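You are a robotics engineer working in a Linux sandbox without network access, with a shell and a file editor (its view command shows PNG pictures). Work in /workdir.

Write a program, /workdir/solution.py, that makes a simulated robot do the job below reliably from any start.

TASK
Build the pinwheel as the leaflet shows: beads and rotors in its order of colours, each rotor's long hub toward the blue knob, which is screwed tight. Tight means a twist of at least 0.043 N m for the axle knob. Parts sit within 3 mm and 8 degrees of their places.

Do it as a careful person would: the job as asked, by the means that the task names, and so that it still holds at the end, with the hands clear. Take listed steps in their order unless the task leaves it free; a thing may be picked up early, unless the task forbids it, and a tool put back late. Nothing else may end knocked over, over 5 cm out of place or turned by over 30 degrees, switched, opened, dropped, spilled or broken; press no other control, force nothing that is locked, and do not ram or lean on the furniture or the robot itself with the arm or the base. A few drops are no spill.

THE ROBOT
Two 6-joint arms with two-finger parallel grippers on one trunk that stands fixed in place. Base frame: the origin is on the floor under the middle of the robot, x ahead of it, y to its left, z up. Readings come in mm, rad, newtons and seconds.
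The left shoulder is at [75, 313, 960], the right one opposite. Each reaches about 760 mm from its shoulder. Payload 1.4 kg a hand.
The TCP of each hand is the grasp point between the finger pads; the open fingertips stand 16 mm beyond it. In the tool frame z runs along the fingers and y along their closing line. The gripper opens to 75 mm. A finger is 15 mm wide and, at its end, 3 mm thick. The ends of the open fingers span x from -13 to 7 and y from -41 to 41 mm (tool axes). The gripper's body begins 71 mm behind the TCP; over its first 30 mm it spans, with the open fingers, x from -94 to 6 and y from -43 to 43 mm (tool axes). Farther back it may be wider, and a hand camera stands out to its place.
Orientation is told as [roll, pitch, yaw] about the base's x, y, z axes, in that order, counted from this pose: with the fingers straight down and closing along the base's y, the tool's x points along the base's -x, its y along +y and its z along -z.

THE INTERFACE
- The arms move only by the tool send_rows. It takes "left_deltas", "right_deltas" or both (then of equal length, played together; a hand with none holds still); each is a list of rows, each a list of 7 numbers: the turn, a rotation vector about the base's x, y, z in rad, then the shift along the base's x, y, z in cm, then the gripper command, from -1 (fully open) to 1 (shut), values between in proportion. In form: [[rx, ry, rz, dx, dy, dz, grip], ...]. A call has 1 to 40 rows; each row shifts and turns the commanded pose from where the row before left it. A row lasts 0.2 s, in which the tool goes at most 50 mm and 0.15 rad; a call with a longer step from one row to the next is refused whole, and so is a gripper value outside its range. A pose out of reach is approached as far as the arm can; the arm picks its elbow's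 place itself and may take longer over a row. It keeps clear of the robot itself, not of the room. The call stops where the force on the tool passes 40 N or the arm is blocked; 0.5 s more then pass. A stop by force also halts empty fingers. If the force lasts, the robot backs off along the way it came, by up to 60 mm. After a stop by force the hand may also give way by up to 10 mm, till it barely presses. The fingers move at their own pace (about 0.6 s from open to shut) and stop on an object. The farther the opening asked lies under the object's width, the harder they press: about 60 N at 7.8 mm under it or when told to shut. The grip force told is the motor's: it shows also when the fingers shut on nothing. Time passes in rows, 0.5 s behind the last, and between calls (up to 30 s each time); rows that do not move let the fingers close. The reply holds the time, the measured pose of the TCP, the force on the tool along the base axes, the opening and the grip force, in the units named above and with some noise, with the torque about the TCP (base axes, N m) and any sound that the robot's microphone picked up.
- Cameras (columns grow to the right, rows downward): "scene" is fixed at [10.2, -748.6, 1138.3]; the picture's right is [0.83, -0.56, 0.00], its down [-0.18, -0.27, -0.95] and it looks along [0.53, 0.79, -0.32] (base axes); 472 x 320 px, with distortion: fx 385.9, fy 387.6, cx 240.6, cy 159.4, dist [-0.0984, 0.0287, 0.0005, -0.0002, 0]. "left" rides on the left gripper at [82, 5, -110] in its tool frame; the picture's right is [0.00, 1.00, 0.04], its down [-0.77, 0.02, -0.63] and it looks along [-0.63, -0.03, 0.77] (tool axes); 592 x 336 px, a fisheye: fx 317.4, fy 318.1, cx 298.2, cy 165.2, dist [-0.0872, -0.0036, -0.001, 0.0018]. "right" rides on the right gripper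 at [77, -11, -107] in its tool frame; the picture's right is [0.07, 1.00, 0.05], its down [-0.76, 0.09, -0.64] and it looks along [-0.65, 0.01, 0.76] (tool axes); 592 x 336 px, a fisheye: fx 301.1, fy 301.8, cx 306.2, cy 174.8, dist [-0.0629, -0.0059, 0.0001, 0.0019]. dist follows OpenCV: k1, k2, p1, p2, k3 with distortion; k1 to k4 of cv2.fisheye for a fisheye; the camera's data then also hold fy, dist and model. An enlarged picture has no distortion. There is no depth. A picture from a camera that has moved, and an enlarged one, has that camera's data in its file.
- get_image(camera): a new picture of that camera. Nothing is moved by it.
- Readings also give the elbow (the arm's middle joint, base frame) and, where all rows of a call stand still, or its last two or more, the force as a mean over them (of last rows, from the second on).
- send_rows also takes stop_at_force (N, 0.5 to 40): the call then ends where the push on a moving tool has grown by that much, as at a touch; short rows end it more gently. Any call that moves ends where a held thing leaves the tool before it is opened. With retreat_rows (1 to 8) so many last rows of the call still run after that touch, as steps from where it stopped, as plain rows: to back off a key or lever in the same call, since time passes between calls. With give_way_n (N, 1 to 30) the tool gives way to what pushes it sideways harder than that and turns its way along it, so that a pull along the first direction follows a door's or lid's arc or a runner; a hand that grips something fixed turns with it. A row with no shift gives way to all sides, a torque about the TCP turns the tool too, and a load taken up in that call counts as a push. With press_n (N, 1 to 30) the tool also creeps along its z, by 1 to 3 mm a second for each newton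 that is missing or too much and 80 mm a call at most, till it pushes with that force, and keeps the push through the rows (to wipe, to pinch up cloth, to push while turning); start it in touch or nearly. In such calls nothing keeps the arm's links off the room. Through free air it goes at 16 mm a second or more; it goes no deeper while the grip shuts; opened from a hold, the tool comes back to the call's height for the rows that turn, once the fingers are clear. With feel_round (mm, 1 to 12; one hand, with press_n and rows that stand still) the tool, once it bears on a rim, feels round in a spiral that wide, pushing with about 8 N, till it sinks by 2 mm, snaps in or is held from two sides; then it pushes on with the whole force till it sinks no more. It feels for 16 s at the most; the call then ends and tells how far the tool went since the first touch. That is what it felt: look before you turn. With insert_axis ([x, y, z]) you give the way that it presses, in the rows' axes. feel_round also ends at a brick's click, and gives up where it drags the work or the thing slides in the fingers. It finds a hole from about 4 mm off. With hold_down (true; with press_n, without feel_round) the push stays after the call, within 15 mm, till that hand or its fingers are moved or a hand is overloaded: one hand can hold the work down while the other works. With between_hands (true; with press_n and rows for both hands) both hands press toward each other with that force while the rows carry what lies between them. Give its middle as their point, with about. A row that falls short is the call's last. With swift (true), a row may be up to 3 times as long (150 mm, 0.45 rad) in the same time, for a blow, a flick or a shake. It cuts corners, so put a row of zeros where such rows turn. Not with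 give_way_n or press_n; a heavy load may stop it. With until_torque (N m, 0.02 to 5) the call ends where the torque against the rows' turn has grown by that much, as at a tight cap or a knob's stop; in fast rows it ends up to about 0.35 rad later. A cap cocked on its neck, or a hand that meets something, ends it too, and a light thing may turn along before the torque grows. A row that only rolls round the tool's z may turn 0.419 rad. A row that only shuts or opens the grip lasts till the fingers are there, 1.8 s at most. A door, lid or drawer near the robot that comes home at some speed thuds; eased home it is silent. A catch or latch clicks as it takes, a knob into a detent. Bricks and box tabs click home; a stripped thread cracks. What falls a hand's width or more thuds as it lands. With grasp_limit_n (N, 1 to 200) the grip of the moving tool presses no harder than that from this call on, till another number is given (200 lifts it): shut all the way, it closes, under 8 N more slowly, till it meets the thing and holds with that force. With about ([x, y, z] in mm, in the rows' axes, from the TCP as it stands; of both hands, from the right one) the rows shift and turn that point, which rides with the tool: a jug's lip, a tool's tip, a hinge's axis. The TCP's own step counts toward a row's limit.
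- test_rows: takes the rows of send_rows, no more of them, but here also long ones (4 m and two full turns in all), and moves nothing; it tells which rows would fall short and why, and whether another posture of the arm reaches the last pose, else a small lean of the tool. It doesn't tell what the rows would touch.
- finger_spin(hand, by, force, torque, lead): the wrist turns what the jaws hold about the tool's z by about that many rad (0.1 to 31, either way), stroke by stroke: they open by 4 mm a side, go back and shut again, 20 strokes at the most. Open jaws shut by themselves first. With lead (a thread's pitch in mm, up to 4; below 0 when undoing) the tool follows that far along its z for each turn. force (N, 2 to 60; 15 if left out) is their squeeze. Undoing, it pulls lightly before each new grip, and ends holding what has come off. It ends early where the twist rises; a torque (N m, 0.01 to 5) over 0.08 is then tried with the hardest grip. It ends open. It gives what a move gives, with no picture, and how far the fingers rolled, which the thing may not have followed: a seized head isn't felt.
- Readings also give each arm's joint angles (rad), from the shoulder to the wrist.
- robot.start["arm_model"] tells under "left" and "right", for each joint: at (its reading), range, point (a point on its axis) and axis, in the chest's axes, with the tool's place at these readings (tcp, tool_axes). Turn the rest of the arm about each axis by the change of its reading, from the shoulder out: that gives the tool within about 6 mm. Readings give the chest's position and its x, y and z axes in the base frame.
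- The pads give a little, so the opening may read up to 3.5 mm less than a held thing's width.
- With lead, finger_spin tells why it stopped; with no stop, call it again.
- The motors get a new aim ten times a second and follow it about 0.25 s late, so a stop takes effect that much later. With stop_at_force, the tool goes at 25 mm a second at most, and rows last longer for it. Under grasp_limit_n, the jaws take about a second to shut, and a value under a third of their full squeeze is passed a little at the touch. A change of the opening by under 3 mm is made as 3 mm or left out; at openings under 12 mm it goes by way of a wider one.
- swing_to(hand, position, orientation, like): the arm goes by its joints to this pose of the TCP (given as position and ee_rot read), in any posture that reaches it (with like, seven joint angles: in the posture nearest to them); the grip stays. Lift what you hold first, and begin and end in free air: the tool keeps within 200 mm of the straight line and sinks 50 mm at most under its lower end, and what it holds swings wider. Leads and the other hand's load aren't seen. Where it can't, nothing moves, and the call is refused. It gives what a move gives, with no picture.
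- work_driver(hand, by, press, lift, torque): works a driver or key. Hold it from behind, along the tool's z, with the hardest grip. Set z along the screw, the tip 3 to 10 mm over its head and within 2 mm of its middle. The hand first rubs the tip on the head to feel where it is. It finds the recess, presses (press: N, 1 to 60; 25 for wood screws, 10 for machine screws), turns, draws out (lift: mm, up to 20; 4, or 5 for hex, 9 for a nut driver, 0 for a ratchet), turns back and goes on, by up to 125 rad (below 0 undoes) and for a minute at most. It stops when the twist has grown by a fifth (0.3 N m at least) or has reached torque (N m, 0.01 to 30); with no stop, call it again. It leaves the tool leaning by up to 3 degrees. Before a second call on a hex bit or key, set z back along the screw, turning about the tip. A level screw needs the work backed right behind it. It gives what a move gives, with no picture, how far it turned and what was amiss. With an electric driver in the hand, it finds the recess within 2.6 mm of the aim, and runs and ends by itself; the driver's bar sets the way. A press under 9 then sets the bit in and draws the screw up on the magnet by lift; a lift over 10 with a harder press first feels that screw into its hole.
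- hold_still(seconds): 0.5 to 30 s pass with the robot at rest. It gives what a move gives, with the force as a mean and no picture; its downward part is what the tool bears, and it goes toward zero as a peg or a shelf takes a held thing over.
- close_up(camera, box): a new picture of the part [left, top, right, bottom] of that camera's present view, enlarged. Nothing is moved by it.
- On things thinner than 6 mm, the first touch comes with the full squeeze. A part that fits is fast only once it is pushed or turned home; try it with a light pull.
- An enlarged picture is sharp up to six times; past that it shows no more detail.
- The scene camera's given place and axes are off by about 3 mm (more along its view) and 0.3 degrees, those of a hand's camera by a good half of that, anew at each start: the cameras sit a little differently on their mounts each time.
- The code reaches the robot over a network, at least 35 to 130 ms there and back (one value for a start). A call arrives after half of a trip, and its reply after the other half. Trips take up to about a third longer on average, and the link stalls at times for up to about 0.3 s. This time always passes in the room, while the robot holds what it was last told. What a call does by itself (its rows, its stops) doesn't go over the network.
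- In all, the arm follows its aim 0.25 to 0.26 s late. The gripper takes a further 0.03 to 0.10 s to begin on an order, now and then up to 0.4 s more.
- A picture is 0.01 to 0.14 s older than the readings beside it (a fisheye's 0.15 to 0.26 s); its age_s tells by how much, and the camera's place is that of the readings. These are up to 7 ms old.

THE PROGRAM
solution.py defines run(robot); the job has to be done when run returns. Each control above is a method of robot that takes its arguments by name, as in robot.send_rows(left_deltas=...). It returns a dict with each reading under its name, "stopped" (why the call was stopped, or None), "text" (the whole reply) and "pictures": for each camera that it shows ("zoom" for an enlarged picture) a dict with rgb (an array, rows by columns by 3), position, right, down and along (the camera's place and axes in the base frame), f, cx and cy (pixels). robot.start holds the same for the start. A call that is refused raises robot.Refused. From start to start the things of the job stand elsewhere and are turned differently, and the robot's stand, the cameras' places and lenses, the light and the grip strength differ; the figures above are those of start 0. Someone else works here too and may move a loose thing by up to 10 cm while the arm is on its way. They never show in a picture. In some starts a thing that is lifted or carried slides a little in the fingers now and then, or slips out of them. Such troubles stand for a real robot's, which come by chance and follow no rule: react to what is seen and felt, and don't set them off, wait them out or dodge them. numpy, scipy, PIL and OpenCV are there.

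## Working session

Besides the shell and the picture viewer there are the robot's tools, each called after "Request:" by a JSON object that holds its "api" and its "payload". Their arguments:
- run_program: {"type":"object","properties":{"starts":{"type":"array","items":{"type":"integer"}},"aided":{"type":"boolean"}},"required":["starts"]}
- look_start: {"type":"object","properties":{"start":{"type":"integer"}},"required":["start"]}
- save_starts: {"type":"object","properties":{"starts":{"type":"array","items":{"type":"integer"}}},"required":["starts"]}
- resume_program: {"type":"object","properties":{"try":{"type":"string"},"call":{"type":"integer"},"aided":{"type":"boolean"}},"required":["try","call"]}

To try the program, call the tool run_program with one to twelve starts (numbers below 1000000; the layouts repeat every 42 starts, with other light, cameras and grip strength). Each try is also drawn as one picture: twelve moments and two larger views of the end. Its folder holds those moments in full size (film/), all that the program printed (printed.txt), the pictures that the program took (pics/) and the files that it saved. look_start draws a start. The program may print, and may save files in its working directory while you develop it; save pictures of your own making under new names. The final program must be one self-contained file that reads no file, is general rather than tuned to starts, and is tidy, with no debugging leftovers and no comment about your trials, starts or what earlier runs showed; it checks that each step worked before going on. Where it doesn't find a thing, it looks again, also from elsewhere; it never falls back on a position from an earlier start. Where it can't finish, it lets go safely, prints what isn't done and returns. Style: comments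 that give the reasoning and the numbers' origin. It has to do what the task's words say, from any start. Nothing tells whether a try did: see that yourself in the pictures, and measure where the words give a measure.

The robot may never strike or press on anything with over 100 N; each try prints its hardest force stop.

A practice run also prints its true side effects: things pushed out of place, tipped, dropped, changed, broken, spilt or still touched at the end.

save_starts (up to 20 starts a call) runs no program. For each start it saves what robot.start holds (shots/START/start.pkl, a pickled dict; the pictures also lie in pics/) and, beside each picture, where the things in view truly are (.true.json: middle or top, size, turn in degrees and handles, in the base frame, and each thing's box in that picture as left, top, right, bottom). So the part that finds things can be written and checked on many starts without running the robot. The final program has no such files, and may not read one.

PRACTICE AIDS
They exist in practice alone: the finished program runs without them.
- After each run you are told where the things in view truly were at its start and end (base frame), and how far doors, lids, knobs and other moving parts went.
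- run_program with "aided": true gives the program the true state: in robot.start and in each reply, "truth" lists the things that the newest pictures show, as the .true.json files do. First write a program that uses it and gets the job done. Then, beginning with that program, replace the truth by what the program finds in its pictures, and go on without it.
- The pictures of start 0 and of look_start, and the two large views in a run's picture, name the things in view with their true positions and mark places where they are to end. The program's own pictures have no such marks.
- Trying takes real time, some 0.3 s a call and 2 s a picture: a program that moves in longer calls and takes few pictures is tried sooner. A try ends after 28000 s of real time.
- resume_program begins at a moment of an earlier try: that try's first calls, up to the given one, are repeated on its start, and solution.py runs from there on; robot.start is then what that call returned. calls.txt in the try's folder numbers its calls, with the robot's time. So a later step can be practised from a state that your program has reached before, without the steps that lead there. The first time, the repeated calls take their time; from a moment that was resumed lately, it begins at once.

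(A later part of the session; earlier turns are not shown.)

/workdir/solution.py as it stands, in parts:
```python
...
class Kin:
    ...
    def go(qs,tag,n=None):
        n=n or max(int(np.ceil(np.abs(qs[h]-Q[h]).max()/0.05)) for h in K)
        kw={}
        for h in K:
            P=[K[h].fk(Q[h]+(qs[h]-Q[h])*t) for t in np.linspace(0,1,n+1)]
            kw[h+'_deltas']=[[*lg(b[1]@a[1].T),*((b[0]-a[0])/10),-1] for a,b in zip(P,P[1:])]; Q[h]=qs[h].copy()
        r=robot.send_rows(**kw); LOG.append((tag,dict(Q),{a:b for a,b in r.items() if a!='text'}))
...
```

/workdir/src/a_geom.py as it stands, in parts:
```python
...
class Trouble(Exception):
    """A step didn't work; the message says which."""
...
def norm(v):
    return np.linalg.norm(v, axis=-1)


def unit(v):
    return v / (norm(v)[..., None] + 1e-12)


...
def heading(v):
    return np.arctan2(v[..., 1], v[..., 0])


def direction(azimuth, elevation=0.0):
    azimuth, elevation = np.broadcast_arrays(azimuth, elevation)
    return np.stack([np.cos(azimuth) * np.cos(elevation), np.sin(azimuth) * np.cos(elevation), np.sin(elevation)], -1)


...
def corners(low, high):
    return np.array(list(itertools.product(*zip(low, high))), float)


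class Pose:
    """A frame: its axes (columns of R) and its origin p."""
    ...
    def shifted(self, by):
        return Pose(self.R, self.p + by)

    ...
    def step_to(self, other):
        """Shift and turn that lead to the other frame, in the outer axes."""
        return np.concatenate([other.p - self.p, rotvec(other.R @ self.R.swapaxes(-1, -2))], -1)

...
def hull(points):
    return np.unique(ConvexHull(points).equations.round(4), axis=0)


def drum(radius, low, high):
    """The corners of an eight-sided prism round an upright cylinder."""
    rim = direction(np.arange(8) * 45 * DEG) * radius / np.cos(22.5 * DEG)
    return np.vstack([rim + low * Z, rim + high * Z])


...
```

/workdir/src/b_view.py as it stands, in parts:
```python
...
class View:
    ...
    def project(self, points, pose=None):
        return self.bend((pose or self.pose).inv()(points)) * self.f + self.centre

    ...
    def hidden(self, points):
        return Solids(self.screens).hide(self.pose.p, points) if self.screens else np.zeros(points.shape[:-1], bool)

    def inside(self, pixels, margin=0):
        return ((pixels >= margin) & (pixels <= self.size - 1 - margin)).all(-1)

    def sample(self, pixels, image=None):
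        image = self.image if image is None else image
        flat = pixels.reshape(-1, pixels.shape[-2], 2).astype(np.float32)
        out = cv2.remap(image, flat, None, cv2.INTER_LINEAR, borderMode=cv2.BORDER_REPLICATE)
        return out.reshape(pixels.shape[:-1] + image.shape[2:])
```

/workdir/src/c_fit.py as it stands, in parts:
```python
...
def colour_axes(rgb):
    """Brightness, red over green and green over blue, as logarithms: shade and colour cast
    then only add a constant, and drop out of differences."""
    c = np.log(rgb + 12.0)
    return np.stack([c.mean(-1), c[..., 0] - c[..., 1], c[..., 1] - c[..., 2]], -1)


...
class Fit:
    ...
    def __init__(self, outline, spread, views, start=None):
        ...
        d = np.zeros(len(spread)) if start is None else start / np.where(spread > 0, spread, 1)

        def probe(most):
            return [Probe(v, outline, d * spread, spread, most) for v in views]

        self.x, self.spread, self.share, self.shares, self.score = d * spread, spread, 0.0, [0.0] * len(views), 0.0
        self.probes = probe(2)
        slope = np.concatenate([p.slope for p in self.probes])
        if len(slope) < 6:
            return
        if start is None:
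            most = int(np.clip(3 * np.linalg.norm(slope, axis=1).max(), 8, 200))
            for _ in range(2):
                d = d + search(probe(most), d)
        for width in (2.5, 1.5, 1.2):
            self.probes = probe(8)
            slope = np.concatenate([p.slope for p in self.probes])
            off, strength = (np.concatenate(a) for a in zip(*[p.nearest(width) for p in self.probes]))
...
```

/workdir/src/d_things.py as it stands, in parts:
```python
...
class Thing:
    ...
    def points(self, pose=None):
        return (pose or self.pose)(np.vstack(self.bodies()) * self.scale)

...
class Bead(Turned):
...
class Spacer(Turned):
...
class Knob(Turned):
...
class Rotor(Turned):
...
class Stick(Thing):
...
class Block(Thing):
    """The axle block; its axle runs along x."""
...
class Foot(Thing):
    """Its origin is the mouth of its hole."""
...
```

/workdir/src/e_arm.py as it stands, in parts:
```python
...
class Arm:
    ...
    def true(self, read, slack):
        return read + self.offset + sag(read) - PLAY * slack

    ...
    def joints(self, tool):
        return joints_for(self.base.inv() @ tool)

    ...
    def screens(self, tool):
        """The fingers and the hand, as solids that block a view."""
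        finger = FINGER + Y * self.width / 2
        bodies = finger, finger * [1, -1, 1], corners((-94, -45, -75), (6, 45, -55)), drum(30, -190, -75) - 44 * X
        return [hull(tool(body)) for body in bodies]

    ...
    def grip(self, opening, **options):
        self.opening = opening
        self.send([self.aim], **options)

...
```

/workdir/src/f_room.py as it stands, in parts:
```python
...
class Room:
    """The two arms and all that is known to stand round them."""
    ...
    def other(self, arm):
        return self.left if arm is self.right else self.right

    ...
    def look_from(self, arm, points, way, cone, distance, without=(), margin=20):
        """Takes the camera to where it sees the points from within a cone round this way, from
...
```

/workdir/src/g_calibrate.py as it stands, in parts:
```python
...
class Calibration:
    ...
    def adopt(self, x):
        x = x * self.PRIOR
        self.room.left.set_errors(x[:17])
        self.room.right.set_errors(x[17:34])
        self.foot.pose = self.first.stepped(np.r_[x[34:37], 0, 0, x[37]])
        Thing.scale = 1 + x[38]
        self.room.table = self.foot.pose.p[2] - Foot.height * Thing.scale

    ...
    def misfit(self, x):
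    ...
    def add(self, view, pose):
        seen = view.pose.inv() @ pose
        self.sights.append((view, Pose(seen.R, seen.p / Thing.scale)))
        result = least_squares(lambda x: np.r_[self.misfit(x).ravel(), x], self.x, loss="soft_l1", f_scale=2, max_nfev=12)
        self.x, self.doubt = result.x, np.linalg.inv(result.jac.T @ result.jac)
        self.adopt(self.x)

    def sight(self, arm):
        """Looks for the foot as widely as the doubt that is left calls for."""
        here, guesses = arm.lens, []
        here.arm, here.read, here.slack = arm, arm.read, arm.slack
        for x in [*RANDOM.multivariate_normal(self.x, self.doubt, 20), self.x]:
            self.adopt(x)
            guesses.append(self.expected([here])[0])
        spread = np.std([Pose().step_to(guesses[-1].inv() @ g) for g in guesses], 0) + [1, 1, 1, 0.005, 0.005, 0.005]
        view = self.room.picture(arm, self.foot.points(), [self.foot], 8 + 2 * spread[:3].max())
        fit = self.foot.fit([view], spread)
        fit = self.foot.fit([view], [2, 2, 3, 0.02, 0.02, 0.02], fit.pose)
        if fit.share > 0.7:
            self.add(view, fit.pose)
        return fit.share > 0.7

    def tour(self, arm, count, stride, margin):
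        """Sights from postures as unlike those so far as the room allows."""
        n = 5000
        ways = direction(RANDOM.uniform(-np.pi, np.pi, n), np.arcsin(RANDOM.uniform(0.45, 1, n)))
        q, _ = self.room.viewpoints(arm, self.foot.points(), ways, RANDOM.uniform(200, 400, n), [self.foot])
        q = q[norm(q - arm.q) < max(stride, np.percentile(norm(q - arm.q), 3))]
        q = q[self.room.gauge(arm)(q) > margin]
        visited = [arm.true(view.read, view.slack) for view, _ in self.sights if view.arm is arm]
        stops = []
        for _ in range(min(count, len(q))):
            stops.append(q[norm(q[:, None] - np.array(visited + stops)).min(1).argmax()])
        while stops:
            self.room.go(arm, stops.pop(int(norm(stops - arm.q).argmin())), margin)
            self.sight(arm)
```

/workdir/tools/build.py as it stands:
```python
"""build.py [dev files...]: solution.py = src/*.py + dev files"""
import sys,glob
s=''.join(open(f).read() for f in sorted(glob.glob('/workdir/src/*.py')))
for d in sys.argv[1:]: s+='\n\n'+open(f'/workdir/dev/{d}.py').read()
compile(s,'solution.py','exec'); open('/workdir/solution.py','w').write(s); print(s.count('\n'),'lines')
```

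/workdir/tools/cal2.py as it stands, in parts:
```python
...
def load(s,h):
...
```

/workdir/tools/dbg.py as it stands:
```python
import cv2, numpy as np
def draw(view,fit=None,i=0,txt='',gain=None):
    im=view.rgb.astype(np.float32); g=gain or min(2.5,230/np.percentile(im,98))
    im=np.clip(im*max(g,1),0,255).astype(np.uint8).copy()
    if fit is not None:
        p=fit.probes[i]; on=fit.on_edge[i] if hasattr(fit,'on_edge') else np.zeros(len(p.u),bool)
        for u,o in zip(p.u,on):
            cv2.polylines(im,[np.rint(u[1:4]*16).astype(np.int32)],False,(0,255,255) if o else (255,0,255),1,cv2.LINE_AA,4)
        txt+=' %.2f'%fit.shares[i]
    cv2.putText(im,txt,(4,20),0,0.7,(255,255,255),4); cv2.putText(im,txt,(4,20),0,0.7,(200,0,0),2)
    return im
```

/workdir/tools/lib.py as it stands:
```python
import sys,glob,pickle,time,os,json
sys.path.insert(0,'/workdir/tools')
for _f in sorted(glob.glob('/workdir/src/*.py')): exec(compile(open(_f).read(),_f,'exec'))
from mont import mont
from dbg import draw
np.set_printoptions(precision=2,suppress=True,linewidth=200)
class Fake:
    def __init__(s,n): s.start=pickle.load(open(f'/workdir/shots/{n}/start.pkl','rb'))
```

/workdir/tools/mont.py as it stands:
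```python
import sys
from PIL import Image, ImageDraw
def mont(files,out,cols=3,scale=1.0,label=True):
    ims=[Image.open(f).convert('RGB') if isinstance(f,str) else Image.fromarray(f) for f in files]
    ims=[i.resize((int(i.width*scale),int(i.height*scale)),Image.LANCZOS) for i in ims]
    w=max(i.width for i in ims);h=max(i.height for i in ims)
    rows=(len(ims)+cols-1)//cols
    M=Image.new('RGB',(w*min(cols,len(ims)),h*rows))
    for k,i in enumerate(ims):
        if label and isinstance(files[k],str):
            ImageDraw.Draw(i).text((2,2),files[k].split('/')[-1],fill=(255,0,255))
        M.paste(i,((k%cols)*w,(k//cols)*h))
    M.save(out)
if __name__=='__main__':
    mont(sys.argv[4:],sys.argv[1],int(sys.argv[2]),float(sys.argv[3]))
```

```bash
cd /workdir && cat > dev/hooks.py <<'E'
# ================= dev hooks (not in the final program)
import pickle, time, traceback
np.set_printoptions(precision=1, suppress=True, linewidth=220)
T0 = time.time(); COUNT = [0]; NOW = [0.0]; VERB = [False]; SAVED = []; TRUTH = {}; DRAW = [True]
def say(*a): print('[%3d %4.0f]' % (COUNT[0], NOW[0]), *a, flush=True)
class Spy:
    def __init__(s, r): s.r = r; s.start = r.start; s.Refused = r.Refused; s.note(r.start)
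    def note(s, r):
        NOW[0] = r.get('time_s', NOW[0]); s.last = r
        if 'truth' in r: TRUTH['now'] = r['truth']; TRUTH.setdefault('start', r['truth'])
    def __getattr__(s, n):
        def f(**k):
            r = getattr(s.r, n)(**k); COUNT[0] += 1; s.note(r)
            if r.get('stopped'): say('STOPPED', r['stopped'])
            for l in r['text'].split('\n'):
                if 'sound' in l or 'heard' in l: say('SOUND', l)
            return r
        return f
def overlay(view, fit=None, i=0, txt=''):
    im = view.rgb.astype(np.float32); im = np.clip(im * np.clip(230 / np.percentile(im, 98), 1, 2.5), 0, 255).astype(np.uint8).copy()
    for fit in (fit if isinstance(fit, list) else [fit] if fit else []):
        p = fit.probes[i]; on = fit.on_edge[i] if hasattr(fit, 'on_edge') else np.zeros(len(p.u), bool)
        for u, o in zip(p.u, on):
            cv2.polylines(im, [np.rint(u[1:4] * 16).astype(np.int32)], False, (0, 255, 255) if o else (255, 0, 255), 1, cv2.LINE_AA, 4)
        txt += ' %.2f' % fit.shares[i]
    cv2.putText(im, txt, (4, 22), 0, 0.75, (255, 255, 255), 5); cv2.putText(im, txt, (4, 22), 0, 0.75, (200, 0, 0), 2)
    return im
def show(name, im): cv2.imwrite(name + '.jpg', im[..., ::-1], [cv2.IMWRITE_JPEG_QUALITY, 90])
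_picture = Arm.picture
def picture(self, *a, **k):
    v = _picture(self, *a, **k); v.n = COUNT[0]; v.truth = TRUTH.get('now'); v.width = self.width; SAVED.append(v); return v
Arm.picture = picture
_fit = Thing.fit
def fit_(self, views, spread, pose=None):
    f = _fit(self, views, spread, pose)
    if DRAW[0]:
        for i, v in enumerate(views):
            show('f%04d_%s' % (v.n, type(self).__name__), overlay(v, f, i, '%d %s' % (v.n, self)))
            v.__dict__.setdefault('fits', {})[str(self)] = (f.pose.R, f.pose.p, f.share)
    return f
Thing.fit = fit_
def dump(room, extra=None):
    out = []
    for v in SAVED:
        out.append(dict(n=v.n, side=v.arm.side, R=v.pose.R, p=v.pose.p, screens=v.screens, truth=v.truth, read=v.read, slack=v.slack,
                        width=v.width, fits=getattr(v, 'fits', {}), tag=getattr(v, 'tag', '')))
    pickle.dump(dict(views=out, scale=Thing.scale, table=room.table, things=[(str(t), t.pose.R, t.pose.p) for t in room.things],
                     arms={a.side: (a.base.R, a.base.p, a.mount.R, a.mount.p, a.offset) for a in room.arms}, extra=extra), open('log.pkl', 'wb'))
def pp(pose): return '%s z%s' % (pose.p, (pose.z * 100).round())
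def dd(a, b): d = a.step_to(b); return '%s %s' % (d[:3], d[3:] / DEG)
E
cat > dev/e0.py <<'E'
def run(robot):
    robot = Spy(robot); room = Room(robot); room.table = 740
    room.unknown = [hull(corners((150, -900, 0), (1500, 900, 830))), hull(corners((470, -900, 0), (1500, 900, 1060)))]
    try:
        for arm, s in ((room.left, 1), (room.right, -1)): room.go(arm, REST)
        for arm, s in ((room.left, 1), (room.right, -1)):
            room.look_from(arm, corners((400, -140, 770), (560, 60, 771)), np.array([-0.55, s * 0.4, 1]), 0.15, 480, margin=40)
            say(arm.q / DEG, arm.pose.p, (arm.pose @ arm.mount).p)
            room.picture(arm); room.picture(arm, corners((320, -220, 770), (640, 140, 771)))
            room.go(arm, REST)
    except Exception: traceback.print_exc()
    dump(room)
E
python3 tools/build.py hooks e0; python3 tools/mont.py v/a.png 5 0.65 shots/{0,1,2,3,4,5,6,7,8,9,10,11,12,13,14,15,16,17,18,19}/pics/000_right.png
```

```text
1003 lines
```

View /workdir/v/a.png

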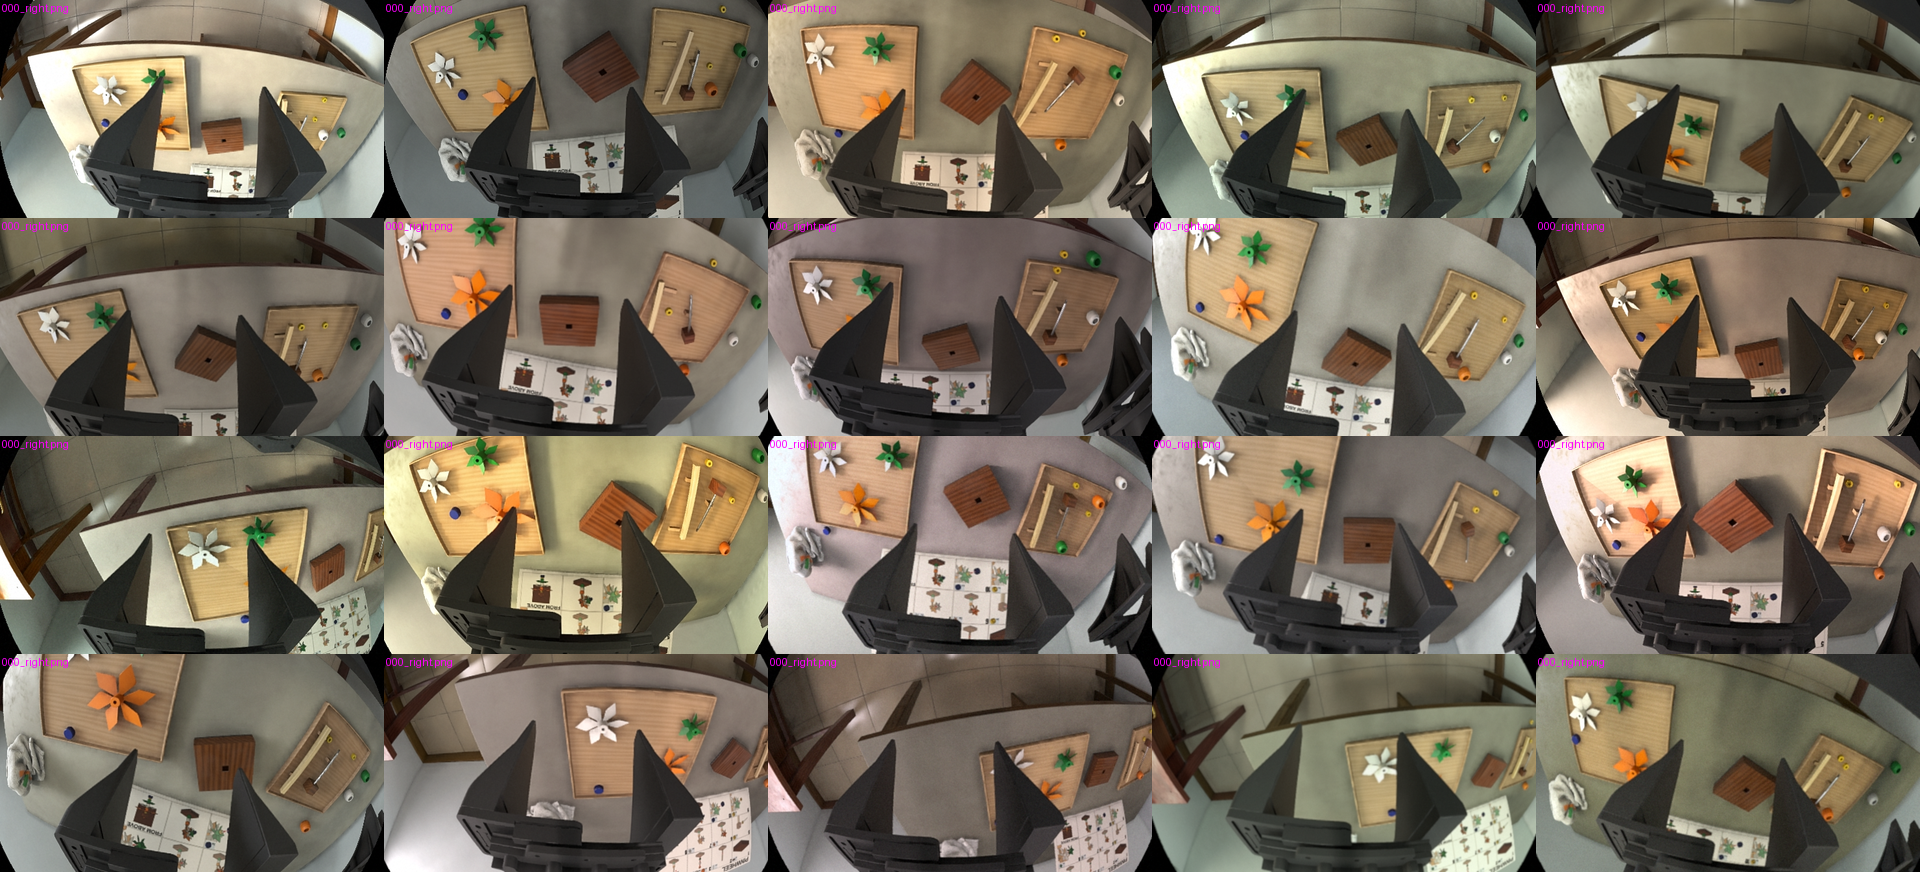

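```bash
cd /workdir && cat > src/h_survey.py <<'E'


# ---------------------------------------------------------------- finding things

class Map:
    """A view laid flat onto a level plane, over all that the arms can reach."""

    def __init__(self, view, height, step, low=(150, -760), high=(950, 760)):
        x, y = np.meshgrid(np.arange(low[0], high[0], step), np.arange(low[1], high[1], step), indexing="ij")
        self.points, self.step = np.stack([x, y, np.full(x.shape, height)], -1), step
        pixels = view.project(self.points)
        self.colour = colour_axes(view.sample(pixels))
        self.known = view.inside(pixels, 2) & (unit(self.points - view.pose.p) @ view.pose.z > 0.5)
        self.known[self.known] = ~view.hidden(self.points[self.known])

    def mean(self, values, inner, outer):
        """Round each point, the mean of the known values between two radii."""
        r = self.step * np.hypot(*np.mgrid[(slice(-int(outer / self.step), int(outer / self.step) + 1),) * 2])
        ring = ((r >= inner) & (r <= outer)).astype(np.float32)
        total, count = (cv2.filter2D(np.float32(v * self.known), -1, ring, borderType=cv2.BORDER_CONSTANT) for v in (values, 1))
        return np.where(count > 0.4 * ring.sum(), total / np.maximum(count, 1), np.nan)

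    def peaks(self, score, least, apart):
        score = np.nan_to_num(score, nan=-np.inf)
        top = (score == ndimage.maximum_filter(score, int(2 * apart / self.step) | 1)) & (score > least)
        return self.points[top][np.argsort(-score[top])]


def foot_places(view, height):
    """Patches of the foot's size that are redder and darker, but not yellower, than what is round them."""
    flat = Map(view, height, 4)
    brown = flat.colour @ (-0.2, 1, -0.5)
    return flat.peaks(flat.mean(brown, 0, 50) - flat.mean(brown, 80, 105), 0.08, 70)
E
cat > /tmp/t.py <<'E'
exec(open('/workdir/tools/lib.py').read())
for s in range(20):
    R=Fake(s); room=Room(R)
    for a in room.arms:
        t=[t for t in json.load(open(f'/workdir/shots/{s}/pics/000_{a.side}.true.json'))['things'] if t['name']=='pinwheel foot']
        if not t or 'box' not in t[0]: continue
        v=a.lens; v.screens=a.screens(v.pose@a.mount.inv()); t0=time.time(); P=foot_places(v,765); b=np.array(t[0]['box'])
        print(s,a.side,round(time.time()-t0,2),norm(v.project(P)-(b[:2]+b[2:])/2).round(), (P[0]-t[0]['centre']).round())
E
python3 /tmp/t.py
```

```text
0 left 0.06 [  1. 138.  46. 140. 315.  67.  61. 177.  97. 239.  67.  73.  59. 332.] [-43.  50.   5.]
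0 right 0.05 [  2. 303. 203. 172. 321. 285. 152. 204. 180. 155. 160. 162.  98.] [-11. -14.   5.]
1 left 0.05 [  4. 117. 132. 162. 379. 160. 241.  94.] [19.  2.  8.]
1 right 0.05 [  8. 269. 244. 253. 175. 248. 191. 212. 235. 185.] [-1. -6.  8.]
2 left 0.05 [  9. 355. 115.  76. 150. 190. 163. 128. 121. 247.  94.] [ -4. -10.  13.]
2 right 0.05 [  6. 321. 264. 252. 258. 193. 243. 254. 173. 181. 236. 214. 189.] [-4.  2. 13.]
3 left 0.05 [  6. 335. 171. 382. 285.  65.  74. 101.  87. 259. 121. 137.] [-1. 15.  3.]
3 right 0.05 [  4. 348. 244. 205. 271. 117. 261. 214. 141. 286. 159.] [ 3. 11.  3.]
4 left 0.05 [  8.  95.  85. 210. 222. 198. 185. 188. 177. 217. 137. 106. 267. 233. 248.] [-22.  25.   6.]
4 right 0.05 [ 15. 361. 237. 245. 218. 103. 236. 127. 188. 172. 123. 110.  91. 310.] [10. 17.  6.]
5 left 0.05 [  1. 133. 260.  66. 276. 365.] [-47.  23.  14.]
5 right 0.05 [  8. 240. 244. 246. 301. 338. 233. 117. 189. 233. 267. 194. 169.] [-23.  -9.  14.]
6 left 0.05 [  7.  75. 194. 361. 386. 269. 378. 265. 349.  61.  93.  57. 168.] [-23. -34.  18.]
6 right 0.05 [  2. 314. 183. 262. 147. 256. 227. 199. 235. 305. 205. 164. 285.] [-39.   2.  18.]
7 left 0.05 [259.  13. 186. 239. 193. 135. 218. 104. 103. 278.  97. 150.] [-273. -462.    9.]
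7 right 0.05 [291.   1. 251. 298. 179. 199. 132. 265. 221. 290. 186. 209. 281. 210.] [-361.  166.    9.]
8 left 0.04 [  2. 190. 331. 107.  76. 345.  39. 106. 270.  74.] [-53.  43.   7.]
8 right 0.05 [  4. 297. 188. 281. 297. 237. 137. 211. 184. 160. 333. 218.] [-1.  7.  7.]
9 left 0.05 [ 20. 220. 201. 176. 381. 326.  80. 124.  95. 284. 183. 139. 119. 203.] [-50.  58.   9.]
9 right 0.05 [347.   6. 254. 127. 175. 250. 197. 167. 193. 263. 114. 174.] [-202. -638.    9.]
10 left 0.05 [ 14.  86.  80. 328. 176. 409. 350. 303. 141. 319. 100.] [17. -2.  2.]
10 right 0.05 [  6. 163.  88.  80. 107. 415. 148. 318. 139.] [-11.  -2.   2.]
11 left 0.05 [  2. 203. 106. 179.  85. 311. 169. 295. 149. 145. 127. 185.] [-21.  30.  12.]
11 right 0.05 [  3. 188. 361. 265. 167. 292. 302. 168. 154. 299. 173. 129.] [-13.  -6.  12.]
12 left 0.06 [  2. 126. 319. 166. 303. 188. 110. 124. 162.  94. 231.] [ -9. -23.  12.]
12 right 0.06 [  5. 269. 255. 129. 234. 122. 147. 264. 212. 278. 184. 228. 274. 124.] [-21. -11.  12.]
13 left 0.05 [  7. 105. 385.  86. 374. 366. 158. 143. 115. 135. 117. 285. 290.] [-13.  24.  17.]
13 right 0.05 [  8. 258. 242. 278. 141. 154. 226. 228. 207. 167. 180. 137. 235. 339.] [ 7. 12. 17.]
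14 left 0.05 [  7. 219. 211.  94. 162. 308. 148. 329. 363. 159. 187. 285. 279.] [-9. 24. 16.]
14 right 0.05 [ 10. 140. 289. 291. 219. 228. 187. 284. 187. 289. 247. 290. 191. 244. 234. 140. 237.] [-5. 28. 16.]
15 left 0.05 [  9. 113. 102. 349. 198. 155. 156. 326. 405. 169. 136. 142. 280. 326. 149.] [ 3. 18. 19.]
15 right 0.05 [  4. 161. 244. 242. 183. 240. 274. 257. 172. 143. 305. 267. 189.] [-21. -10.  19.]
16 left 0.05 [  2.  85. 323. 105. 157. 134. 152. 169. 271.] [-16. -12.  14.]
16 right 0.05 [  4.  92. 145. 472. 111.  65. 371. 429.  93.] [-48. -52.  14.]
17 left 0.05 [ 23.  74. 409. 186. 320. 356. 132. 208. 300.] [-25. -19.  15.]
17 right 0.05 [  1.  94. 458. 128. 118.  89. 113. 145.  61. 301. 401.] [-29. -35.  15.]
18 left 0.05 [ 10. 323. 147. 143. 276. 158. 356.  91. 203.  95.] [-22. -19.  12.]
18 right 0.05 [  4. 446. 132.  84.  75. 411. 132. 309.  48.] [-22. -27.  12.]
19 left 0.05 [  4.  94. 107. 161. 147. 340. 160. 250. 317. 130. 152.] [  1. -12.   3.]
19 right 0.05 [  4. 247. 230. 207. 285. 131. 150. 273. 187. 193. 172. 197. 274. 289. 221. 264.] [  1. -32.   3.]
```

```bash
cd /workdir && python3 - <<'E'
p='/workdir/src/g_calibrate.py'; s=open(p).read()
a=s.index('    def sight(self, arm):'); b=s.index('    def tour(')
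s=s[:a]+'''    def sight(self, arm):
        """Looks for the foot as widely as the doubt that is left calls for."""
        guesses = []
        for x in [*RANDOM.multivariate_normal(self.x, self.doubt, 20), self.x]:
            self.adopt(x)
            guesses.append((arm.pose @ arm.mount).inv() @ self.foot.pose)
        spread = np.std([Pose().step_to(guesses[-1].inv() @ g) for g in guesses], 0) + [1, 1, 1, 0.005, 0.005, 0.005]
        view = self.room.picture(arm, self.foot.points(), [self.foot], 8 + 2.5 * spread[:3].max())
        guess = self.foot.pose
        if spread[:3].max() > 6:
            guess = Pose(guess.R, [*foot_places(view, guess.p[2]), guess.p][0])
        fit = fit_foot(view, [guess], np.minimum(spread, [6, 6, 12, 0.06, 0.06, 0.06]))
        if fit:
            self.add(view, fit.pose)

'''+s[b:]
s=s.replace('''        seen = view.pose.inv() @ pose
''','''        seen = view.pose.inv() @ squared_with(pose, self.foot.pose)
''')
s+='''

def squared_with(pose, other):
    """The pose of a square thing, turned by whole quarters to agree best with the other."""
    return max((pose @ Pose(rot(Z, k * np.pi / 2)) for k in range(4)), key=lambda p: p.x @ other.x)


def foot_places(view, height):
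    """Patches of the foot's size that are redder and darker, but not yellower, than what is round them."""
    flat = Map(view, height - Foot.wood / 2, 4)
    brown = flat.colour @ (-0.2, 1, -0.5)
    return flat.peaks(flat.mean(brown, 0, 50) - flat.mean(brown, 75, 100), 0.08, 70) + Foot.wood / 2 * Z


def fit_foot(view, guesses, spread):
    fit = max((Foot(guess).fit([view], spread) for guess in guesses), key=lambda f: f.score)
    fit = Foot(fit.pose).fit([view], [2, 2, 4, 0.02, 0.02, 0.02])
    # A true fit lays over 80 % of the outline on edges, a false one under 60 %.
    return fit if fit.share > 0.72 and fit.count > 40 else None


def find_foot(room, arm):
    """A view and the foot's pose in it. Nothing is known of the table yet, so the arm stays high."""
    inward = -np.sign(arm.stand.p[1])
    for yaw, pitch in ((35, 1.5), (25, 1.3), (50, 1.5), (10, 1.5), (45, 1.2), (65, 1.3), (-10, 1.3)):
        room.go(arm, np.array([inward * yaw * DEG, 0.1, 1.4, pitch, 0, 0]))
        # Any likely height will do to lay out the picture; the fit finds the distance from the size.
        for place in foot_places(room.picture(arm), arm.stand.p[2] - 150)[:3]:
            view = room.picture(arm, place + drum(95, -30, 0))
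            fit = fit_foot(view, [Pose(rot(Z, turn * DEG), place) for turn in range(0, 90, 15)], [8, 8, 20, 0.07, 0.07, 0.1])
            if fit:
                return view, fit.pose
    raise Trouble("the foot wasn't found")


def calibrate(room):
    first = [find_foot(room, arm) for arm in room.arms]
    seen = first[0][1]
    foot = Foot(Pose(rot(Z, heading(seen.x)), seen.p))
    room.things.append(foot)
    calibration = Calibration(room, foot)
    for view, pose in first:
        calibration.add(view, pose)
    # Until they are surveyed: low things anywhere on the table, and the leaflet behind the foot.
    behind = [(x, y, z) for y in (-600, 600) for x, z in ((10, 0), (120, 250), (900, 0), (900, 250))]
    room.unknown = [hull(corners((150, -2000, 0), (2000, 2000, room.table + 50))), hull(foot.pose.p + behind)]
    room.go(room.right, REST)
    for arm in room.arms:
        calibration.tour(arm, 3, 1.3, 60)
        calibration.tour(arm, 9, 9.0, 30)
        room.go(arm, REST)
        if sum(view.arm is arm for view, _ in calibration.sights) < 8:
            raise Trouble(f"the {arm.side} camera doesn't see the foot well enough to calibrate its arm")
    return calibration
'''
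open(p,'w').write(s)
p='/workdir/src/h_survey.py'; s=open(p).read()
m=s[s.index('class Map'):s.index('\n\ndef foot_places')]
open('/workdir/src/b_view.py','a').write('\n\n'+m)
import os; os.remove(p)
p='/workdir/src/c_fit.py'; s=open(p).read()
s=s.replace("        if len(slope) < 6:\n","        self.count = len(slope)\n        if self.count < 6:\n")
open(p,'w').write(s)
E
cat > dev/aid.py <<'E'
def truth_things(room, foot, T=None):
    """things from the truth, moved into the calibrated frame (roughly)"""
    T = T or TRUTH['all']; f = [t for t in T if t['name'] == 'pinwheel foot'][0]
    F = Pose(rot(Z, f['yaw'] * DEG), [*f['centre'][:2], f['foot_top_z'][1]])
    M = foot.pose @ squared_with(F, foot.pose).inv(); out = []
    for t in T:
        P = M @ Pose(rot(Z, t['yaw'] * DEG), [*t['centre'][:2], t['foot_top_z'][0]]); n = t['name']; o = None
        if n == 'large bead': o = Bead(P)
        if n == 'axle spacer': o = Spacer(P)
        if n == 'axle knob': o = Knob(P)
        if n == 'pinwheel rotor':
            s = t['size'][0]; o = Rotor(P, 'green' if s < 90 else 'white' if s < 120 else 'orange'); o.span = s / 2
        if n == 'square stick':
            P = M @ Pose(rot(Z, t['yaw'] * DEG) @ rot(X, t['tilt'] * DEG), t['centre']); o = Stick(P.shifted(-P.z * Stick.height * Thing.scale / 2))
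        if n == 'axle block':
            P = P @ Pose(rot(Z, -np.pi / 2)); o = Block(P.shifted(-P.x * 51.3 * Thing.scale))
        if 'tray' in n or 'leaflet' in n: o = Box(P); o.size = t['size']; o.name = n
        if o: out.append(o)
    return out
class Box(Thing):
    def bodies(self):
        a, b, h = self.size
        if 'tray' in self.name:
            return [corners((-a/2, -b/2, 0), (a/2, b/2, 5)) / self.scale] + [corners((a/2 - 7, -a/2, 0), (a/2, a/2, h)) @ rot(Z, k * np.pi / 2) / self.scale for k in range(4)]
        return [corners((-a/2, -b/2, 0), (a/2, b/2, h)) / self.scale]
def gather():
    seen = {}
    for T in [TRUTH['start']] + [v.truth for v in SAVED]:
        for t in T or []:
            for k in [k for k in seen if k[0] == t['name'] and norm(np.array(k[1]) - t['centre']) < 8]: del seen[k]
            seen[(t['name'], tuple(t['centre']))] = t
    TRUTH['all'] = list(seen.values())
_add = Calibration.add
def add(self, view, pose):
    before = dd(self.foot.pose, squared_with(pose, self.foot.pose)); _add(self, view, pose)
    if VERB[0]: say('cal', view.arm.side, (view.read / DEG).round(), before)
Calibration.add = add
def cal_report(c):
    m = c.misfit(c.x); x = c.x * c.PRIOR
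    say('cal n', len(m), 'rms', m.std(0).round(2), 'max %.1f' % np.abs(m).max(), 'scale %.4f' % Thing.scale, 'foot', c.foot.pose.p)
    if VERB[0]: say('L', x[:3], x[3:6] * 1e3, x[6:9], x[9:17] * 1e3); say('R', x[17:20], x[20:23] * 1e3, x[23:26], x[26:34] * 1e3)
E
cat > dev/e1.py <<'E'
def run(robot):
    robot = Spy(robot); room = Room(robot); VERB[0] = True
    try:
        c = calibrate(room); cal_report(c); foot = c.foot
        for arm, s in ((room.left, 1), (room.right, -1)):
            for yaw in (15, -15, -45):
                room.go(arm, np.array([s * yaw * DEG, 0.35, 1.1, 1.45, 0, 0])); room.picture(arm).tag = 'survey'
            room.go(arm, REST)
        gather(); say([t for t in TRUTH['all'] if 'leaflet' in t['name']])
        things = truth_things(room, foot); room.things += things; room.unknown = []
        for t in things:
            if isinstance(t, Box): continue
            arm = room.left if t.pose.p[1] > foot.pose.p[1] else room.right
            back = heading(arm.stand.p - t.pose.p); views = []
            for az, el in ((-40, 62), (50, 35)):
                try:
                    room.look_from(arm, t.points(), direction(back + az * DEG, el * DEG), 0.25, 150, room.things)
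                    views.append(room.picture(arm, t.points(), [t], 16)); views[-1].tag = str(t)
                    f = t.fit(views[-1:], [4, 4, 1, .01, .01, .03 * t.square]); say(t, dd(t.pose, f.pose), round(f.share, 2), 'dist %.0f' % norm(views[-1].pose.p - t.pose.p))
                    if isinstance(t, Block):
                        room.picture(arm, t.tip(f.pose)(drum(8, -15, 5)), [t]).tag = 'tip'; room.picture(arm, f.pose(drum(20, 0, 30)), [t]).tag = 'cube'
                except Trouble as e: say(e)
        for arm in room.arms: room.go(arm, REST)
        L, R = room.arms
        room.go(R, R.joints(Pose(rot(Y, np.pi), (330, -60, 900)))); R.grip(20)
        for way in ((0, 1, 0), (-1, 0.3, 0), (1, 0.6, 0.3), (0, 1, -0.4)):
            try:
                P = R.pose(corners((-94, -25, -60), (7, 25, 16)))
                room.look_from(L, R.pose(corners((-10, 40, -60), (10, 41, 26))), np.array(way, float), 0.3, 170); room.picture(L, P).tag = 'hand'; SAVED[-1].fits = {'hand': (R.pose.R, R.pose.p, R.width, R.q)}
                room.picture(L).tag = 'hand'; SAVED[-1].fits = {'hand': (R.pose.R, R.pose.p, R.width, R.q)}
            except Trouble as e: say(e)
        room.picture(R, R.pose(corners((-20, -20, -10), (7, 20, 16)))).tag = 'hand'; SAVED[-1].fits = {'hand': (R.pose.R, R.pose.p, R.width, R.q)}
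        for arm in room.arms: room.go(arm, REST)
    except Exception: traceback.print_exc()
    dump(room); say('real', time.time() - T0, time.process_time())
E
python3 tools/build.py hooks aid e1
```

```text
1148 lines
```

Request:
{"api": "run_program", "payload": {"starts": [1,2,3], "aided": true}}

```text
start 1: the program ran to its end; ended at 46 s after 23 calls; force stops 0; side effects: none; picture: runs/009_start1/film.png
truly, at the start (base frame, mm): pinwheel foot middle [411.0, -30.0, 757.0], turned -44.0 degrees; square stick middle [382.0, 133.0, 757.0], turned 93.0 degrees; axle block middle [382.0, 176.0, 762.0], turned -76.0 degrees; pinwheel rotor middle [527.0, -226.0, 760.0], turned 8.0 degrees; large bead middle [407.0, 261.0, 761.0], turned -143.0 degrees; pinwheel rotor middle [446.0, -392.0, 760.0], turned -55.0 degrees; large bead middle [283.0, 374.0, 756.0], turned 47.0 degrees; pinwheel rotor middle [361.0, -264.0, 760.0], turned -94.0 degrees; large bead middle [277.0, 292.0, 761.0], turned 120.0 degrees; axle spacer middle [209.0, 195.0, 746.0], turned 92.0 degrees; axle spacer middle [350.0, 224.0, 751.0], turned 178.0 degrees; axle knob middle [514.0, -351.0, 754.0], turned -178.0 degrees; stick parts tray middle [369.0, 200.0, 752.0], turned -76.0 degrees; rotor tray middle [486.0, -308.0, 749.0], turned -79.0 degrees; pinwheel leaflet middle [713.0, 53.0, 874.0], turned -73.0 degrees
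truly, at the end (base frame, mm): pinwheel foot middle [411.0, -30.0, 757.0], turned -44.0 degrees; square stick middle [382.0, 133.0, 757.0], turned 93.0 degrees; axle block middle [382.0, 176.0, 762.0], turned -76.0 degrees; pinwheel rotor middle [527.0, -226.0, 760.0], turned 8.0 degrees; large bead middle [407.0, 261.0, 761.0], turned -143.0 degrees; pinwheel rotor middle [446.0, -392.0, 760.0], turned -55.0 degrees; large bead middle [283.0, 374.0, 756.0], turned 47.0 degrees; pinwheel rotor middle [361.0, -264.0, 760.0], turned -94.0 degrees; large bead middle [277.0, 292.0, 761.0], turned 120.0 degrees; axle spacer middle [209.0, 195.0, 746.0], turned 92.0 degrees; axle spacer middle [350.0, 224.0, 751.0], turned 178.0 degrees; axle knob middle [514.0, -351.0, 754.0], turned -178.0 degrees; rotor tray middle [486.0, -308.0, 749.0], turned -79.0 degrees; stick parts tray middle [369.0, 200.0, 752.0], turned -76.0 degrees; pinwheel leaflet middle [713.0, 53.0, 874.0], turned -73.0 degrees
[  6    6] cal left [-35.   5.  80.  86.  -0.   0.] [0. 0. 0.] [-1.9 -3.8 -0. ]
[  6    6] cal right [35.  5. 80. 86. -0.  0.] [  3.9 -20.8  -3.2] [-1.5  1.7 -1.9]
[  9   13] cal left [-41.   9. 112.  33.  12.  -2.] [-1.  -6.3 -1.6] [-1.  -0.8  0.4]
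[ 11   17] cal left [-32.  10. 103.  56. -15.  48.] [-8.   0.5  0.5] [-0.2  0.6 -0.8]
[ 13   23] cal left [-26.  12.  96.  50. -26. -47.] [-3.3  1.8 -1.4] [0.1 0.9 1.1]
[ 15   26] cal left [ -7.  -3. 142.  12. -47. -86.] [-0.9  4.8  3.8] [ 0.1 -1.  -0.2]
[ 17   30] cal left [-54.  -0. 148. -32.  13. -88.] [ 1.1 -1.8  1.2] [-0.6 -0.4  0.7]
[ 19   34] cal left [ -69.   17.  111.   26.   30. -111.] [-7.2  1.3 -6.2] [0.7 1.7 0.3]
[ 21   39] cal left [-66.  45.  58.  77.  33. -74.] [-2.9 -2.4  0.7] [ 0.5  0.8 -0.5]
[ 23   46] cal left [-78.  48.  55.  82.  45.  52.] [0.8 1.  3.2] [ 0.8  0.5 -1.1]
Traceback (most recent call last):
  File "solution.py", line 1117, in run
    c = calibrate(room); cal_report(c); foot = c.foot
  File "solution.py", line 1012, in calibrate
    calibration.tour(arm, 9, 9.0, 30)
    ~~~~~~~~~~~~~~~~^^^^^^^^^^^^^^^^^
  File "solution.py", line 961, in tour
    self.room.go(arm, stops.pop(int(norm(stops - arm.q).argmin())), margin)
    ~~~~~~~~~~~~^^^^^^^^^^^^^^^^^^^^^^^^^^^^^^^^^^^^^^^^^^^^^^^^^^^^^^^^^^^
  File "solution.py", line 838, in go
    stopped = arm.follow(self.route(arm, goal, margin), 0.8 if arm.held else 1.0)
                         ~~~~~~~~~~^^^^^^^^^^^^^^^^^^^
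  File "solution.py", line 835, in route
    raise Trouble(f"no clear way for the {arm.side} arm")
<run_path>.Trouble: no clear way for the left arm
[ 23   46] real 46.79656386375427 8.405187568

start 2: the program ran to its end; ended at 36 s after 21 calls; force stops 0; side effects: none; picture: runs/009_start2/film.png
truly, at the start (base frame, mm): pinwheel foot middle [418.0, -98.0, 752.0], turned 151.0 degrees; square stick middle [402.0, 34.0, 754.0], turned 81.0 degrees; axle block middle [374.0, 96.0, 756.0], turned 68.0 degrees; pinwheel rotor middle [504.0, -305.0, 754.0], turned 44.0 degrees; large bead middle [537.0, 183.0, 751.0], turned 170.0 degrees; pinwheel rotor middle [365.0, -461.0, 754.0], turned 108.0 degrees; large bead middle [355.0, 309.0, 751.0], turned 109.0 degrees; pinwheel rotor middle [346.0, -308.0, 754.0], turned -138.0 degrees; large bead middle [285.0, 235.0, 756.0], turned -42.0 degrees; axle spacer middle [232.0, 99.0, 741.0], turned 117.0 degrees; axle spacer middle [264.0, 37.0, 746.0], turned 103.0 degrees; axle knob middle [612.0, -459.0, 743.0], turned -86.0 degrees; stick parts tray middle [380.0, 136.0, 746.0], turned -85.0 degrees; rotor tray middle [440.0, -369.0, 744.0], turned -89.0 degrees
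truly, at the end (base frame, mm): pinwheel foot middle [418.0, -98.0, 752.0], turned 151.0 degrees; square stick middle [402.0, 34.0, 754.0], turned 81.0 degrees; axle block middle [374.0, 96.0, 756.0], turned 68.0 degrees; pinwheel rotor middle [504.0, -305.0, 754.0], turned 44.0 degrees; large bead middle [537.0, 183.0, 751.0], turned 170.0 degrees; pinwheel rotor middle [365.0, -461.0, 754.0], turned 108.0 degrees; large bead middle [355.0, 309.0, 751.0], turned 109.0 degrees; pinwheel rotor middle [346.0, -308.0, 754.0], turned -138.0 degrees; large bead middle [285.0, 235.0, 756.0], turned -42.0 degrees; axle spacer middle [232.0, 99.0, 741.0], turned 117.0 degrees; axle spacer middle [264.0, 37.0, 746.0], turned 103.0 degrees; axle knob middle [612.0, -459.0, 743.0], turned -86.0 degrees; stick parts tray middle [380.0, 136.0, 746.0], turned -85.0 degrees; pinwheel leaflet middle [710.0, -37.0, 869.0], turned -83.0 degrees; rotor tray middle [440.0, -369.0, 744.0], turned -89.0 degrees
[  6    6] cal left [-35.   5.  80.  86.  -0.  -0.] [0. 0. 0.] [-0.8 -0.8  0. ]
[  6    6] cal right [35.  5. 80. 87. -0. -0.] [ 5.6 15.6  3.5] [0.6 0.2 3.8]
[  9   13] cal left [-44.  16.  93.  42. -26. -16.] [-1.5 -4.7  3.9] [-0.9  0.2  0.1]
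[ 11   17] cal left [-59.  10. 106.  33.  35.   3.] [ 1.8  8.2 -4.2] [ 1.4 -0.9  0.1]
[ 13   21] cal left [-47.  26. 100.  29.  -6.  33.] [-3.3 -2.  -0.1] [-0.5  0.6 -0.6]
[ 17   28] cal left [-50.  19. 147. -42.   6. 101.] [7.  0.1 2. ] [ 0.2 -1.3  0.1]
[ 19   32] cal left [-68.  26.  91.  24.  39.  75.] [-8.1  4.  -5. ] [0.5 1.1 0.2]
[ 21   36] cal left [-39.  28.  76.  57. -12.  89.] [-2.9 -5.2  3.1] [-0.5  1.3 -0.5]
Traceback (most recent call last):
  File "solution.py", line 1117, in run
    c = calibrate(room); cal_report(c); foot = c.foot
  File "solution.py", line 1012, in calibrate
    calibration.tour(arm, 9, 9.0, 30)
    ~~~~~~~~~~~~~~~~^^^^^^^^^^^^^^^^^
  File "solution.py", line 961, in tour
    self.room.go(arm, stops.pop(int(norm(stops - arm.q).argmin())), margin)
    ~~~~~~~~~~~~^^^^^^^^^^^^^^^^^^^^^^^^^^^^^^^^^^^^^^^^^^^^^^^^^^^^^^^^^^^
  File "solution.py", line 838, in go
    stopped = arm.follow(self.route(arm, goal, margin), 0.8 if arm.held else 1.0)
                         ~~~~~~~~~~^^^^^^^^^^^^^^^^^^^
  File "solution.py", line 835, in route
    raise Trouble(f"no clear way for the {arm.side} arm")
<run_path>.Trouble: no clear way for the left arm
[ 21   36] real 39.2278892993927 7.367420626

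start 3: the program ran to its end; ended at 19 s after 11 calls; force stops 0; side effects: none; picture: runs/009_start3/film.png
truly, at the start (base frame, mm): pinwheel foot middle [527.0, -79.0, 762.0], turned -138.0 degrees; square stick middle [484.0, 90.0, 765.0], turned -75.0 degrees; axle block middle [452.0, 151.0, 768.0], turned -109.0 degrees; pinwheel rotor middle [591.0, -259.0, 764.0], turned -129.0 degrees; large bead middle [580.0, 345.0, 761.0], turned 14.0 degrees; pinwheel rotor middle [509.0, -399.0, 764.0], turned -56.0 degrees; large bead middle [445.0, 261.0, 766.0], turned 139.0 degrees; pinwheel rotor middle [451.0, -252.0, 764.0], turned 21.0 degrees; large bead middle [359.0, 352.0, 761.0], turned 72.0 degrees; axle spacer middle [336.0, 220.0, 756.0], turned -6.0 degrees; axle spacer middle [369.0, 117.0, 756.0], turned 68.0 degrees; axle knob middle [594.0, -391.0, 758.0], turned -38.0 degrees; stick parts tray middle [452.0, 178.0, 757.0], turned -70.0 degrees; rotor tray middle [555.0, -328.0, 754.0], turned -80.0 degrees
truly, at the end (base frame, mm): pinwheel foot middle [527.0, -79.0, 762.0], turned -138.0 degrees; square stick middle [484.0, 90.0, 765.0], turned -75.0 degrees; axle block middle [452.0, 151.0, 768.0], turned -109.0 degrees; pinwheel rotor middle [591.0, -259.0, 764.0], turned -129.0 degrees; large bead middle [580.0, 345.0, 761.0], turned 14.0 degrees; pinwheel rotor middle [509.0, -399.0, 764.0], turned -56.0 degrees; large bead middle [445.0, 261.0, 766.0], turned 139.0 degrees; pinwheel rotor middle [451.0, -252.0, 764.0], turned 21.0 degrees; large bead middle [359.0, 352.0, 761.0], turned 72.0 degrees; axle spacer middle [336.0, 220.0, 756.0], turned -6.0 degrees; axle spacer middle [369.0, 117.0, 756.0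], turned 68.0 degrees; axle knob middle [594.0, -391.0, 758.0], turned -38.0 degrees; stick parts tray middle [452.0, 178.0, 757.0], turned -70.0 degrees; rotor tray middle [555.0, -328.0, 754.0], turned -80.0 degrees; pinwheel leaflet middle [805.0, 35.0, 879.0], turned -70.0 degrees
[  6    6] cal left [-35.   5.  80.  86.  -0.   0.] [0. 0. 0.] [-1.2  1.3 -0. ]
[  6    6] cal right [35.  5. 80. 86. -0. -0.] [-4.6 15.   5.6] [0.7 0.1 0.5]
[  9   13] cal left [-34.  16.  99.  36.  -9. -37.] [ 3.2 -3.5  6.4] [-0.8 -0.2  0.6]
[ 11   19] cal left [-61.  28. 103.   9.  53.  18.] [-4.4  5.4 -7. ] [ 0.8 -0.1 -0.7]
Traceback (most recent call last):
  File "solution.py", line 1117, in run
    c = calibrate(room); cal_report(c); foot = c.foot
  File "solution.py", line 1012, in calibrate
    calibration.tour(arm, 9, 9.0, 30)
    ~~~~~~~~~~~~~~~~^^^^^^^^^^^^^^^^^
  File "solution.py", line 961, in tour
    self.room.go(arm, stops.pop(int(norm(stops - arm.q).argmin())), margin)
    ~~~~~~~~~~~~^^^^^^^^^^^^^^^^^^^^^^^^^^^^^^^^^^^^^^^^^^^^^^^^^^^^^^^^^^^
  File "solution.py", line 838, in go
    stopped = arm.follow(self.route(arm, goal, margin), 0.8 if arm.held else 1.0)
                         ~~~~~~~~~~^^^^^^^^^^^^^^^^^^^
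  File "solution.py", line 835, in route
    raise Trouble(f"no clear way for the {arm.side} arm")
<run_path>.Trouble: no clear way for the left arm
[ 11   19] real 21.019902229309082 4.600291595
```

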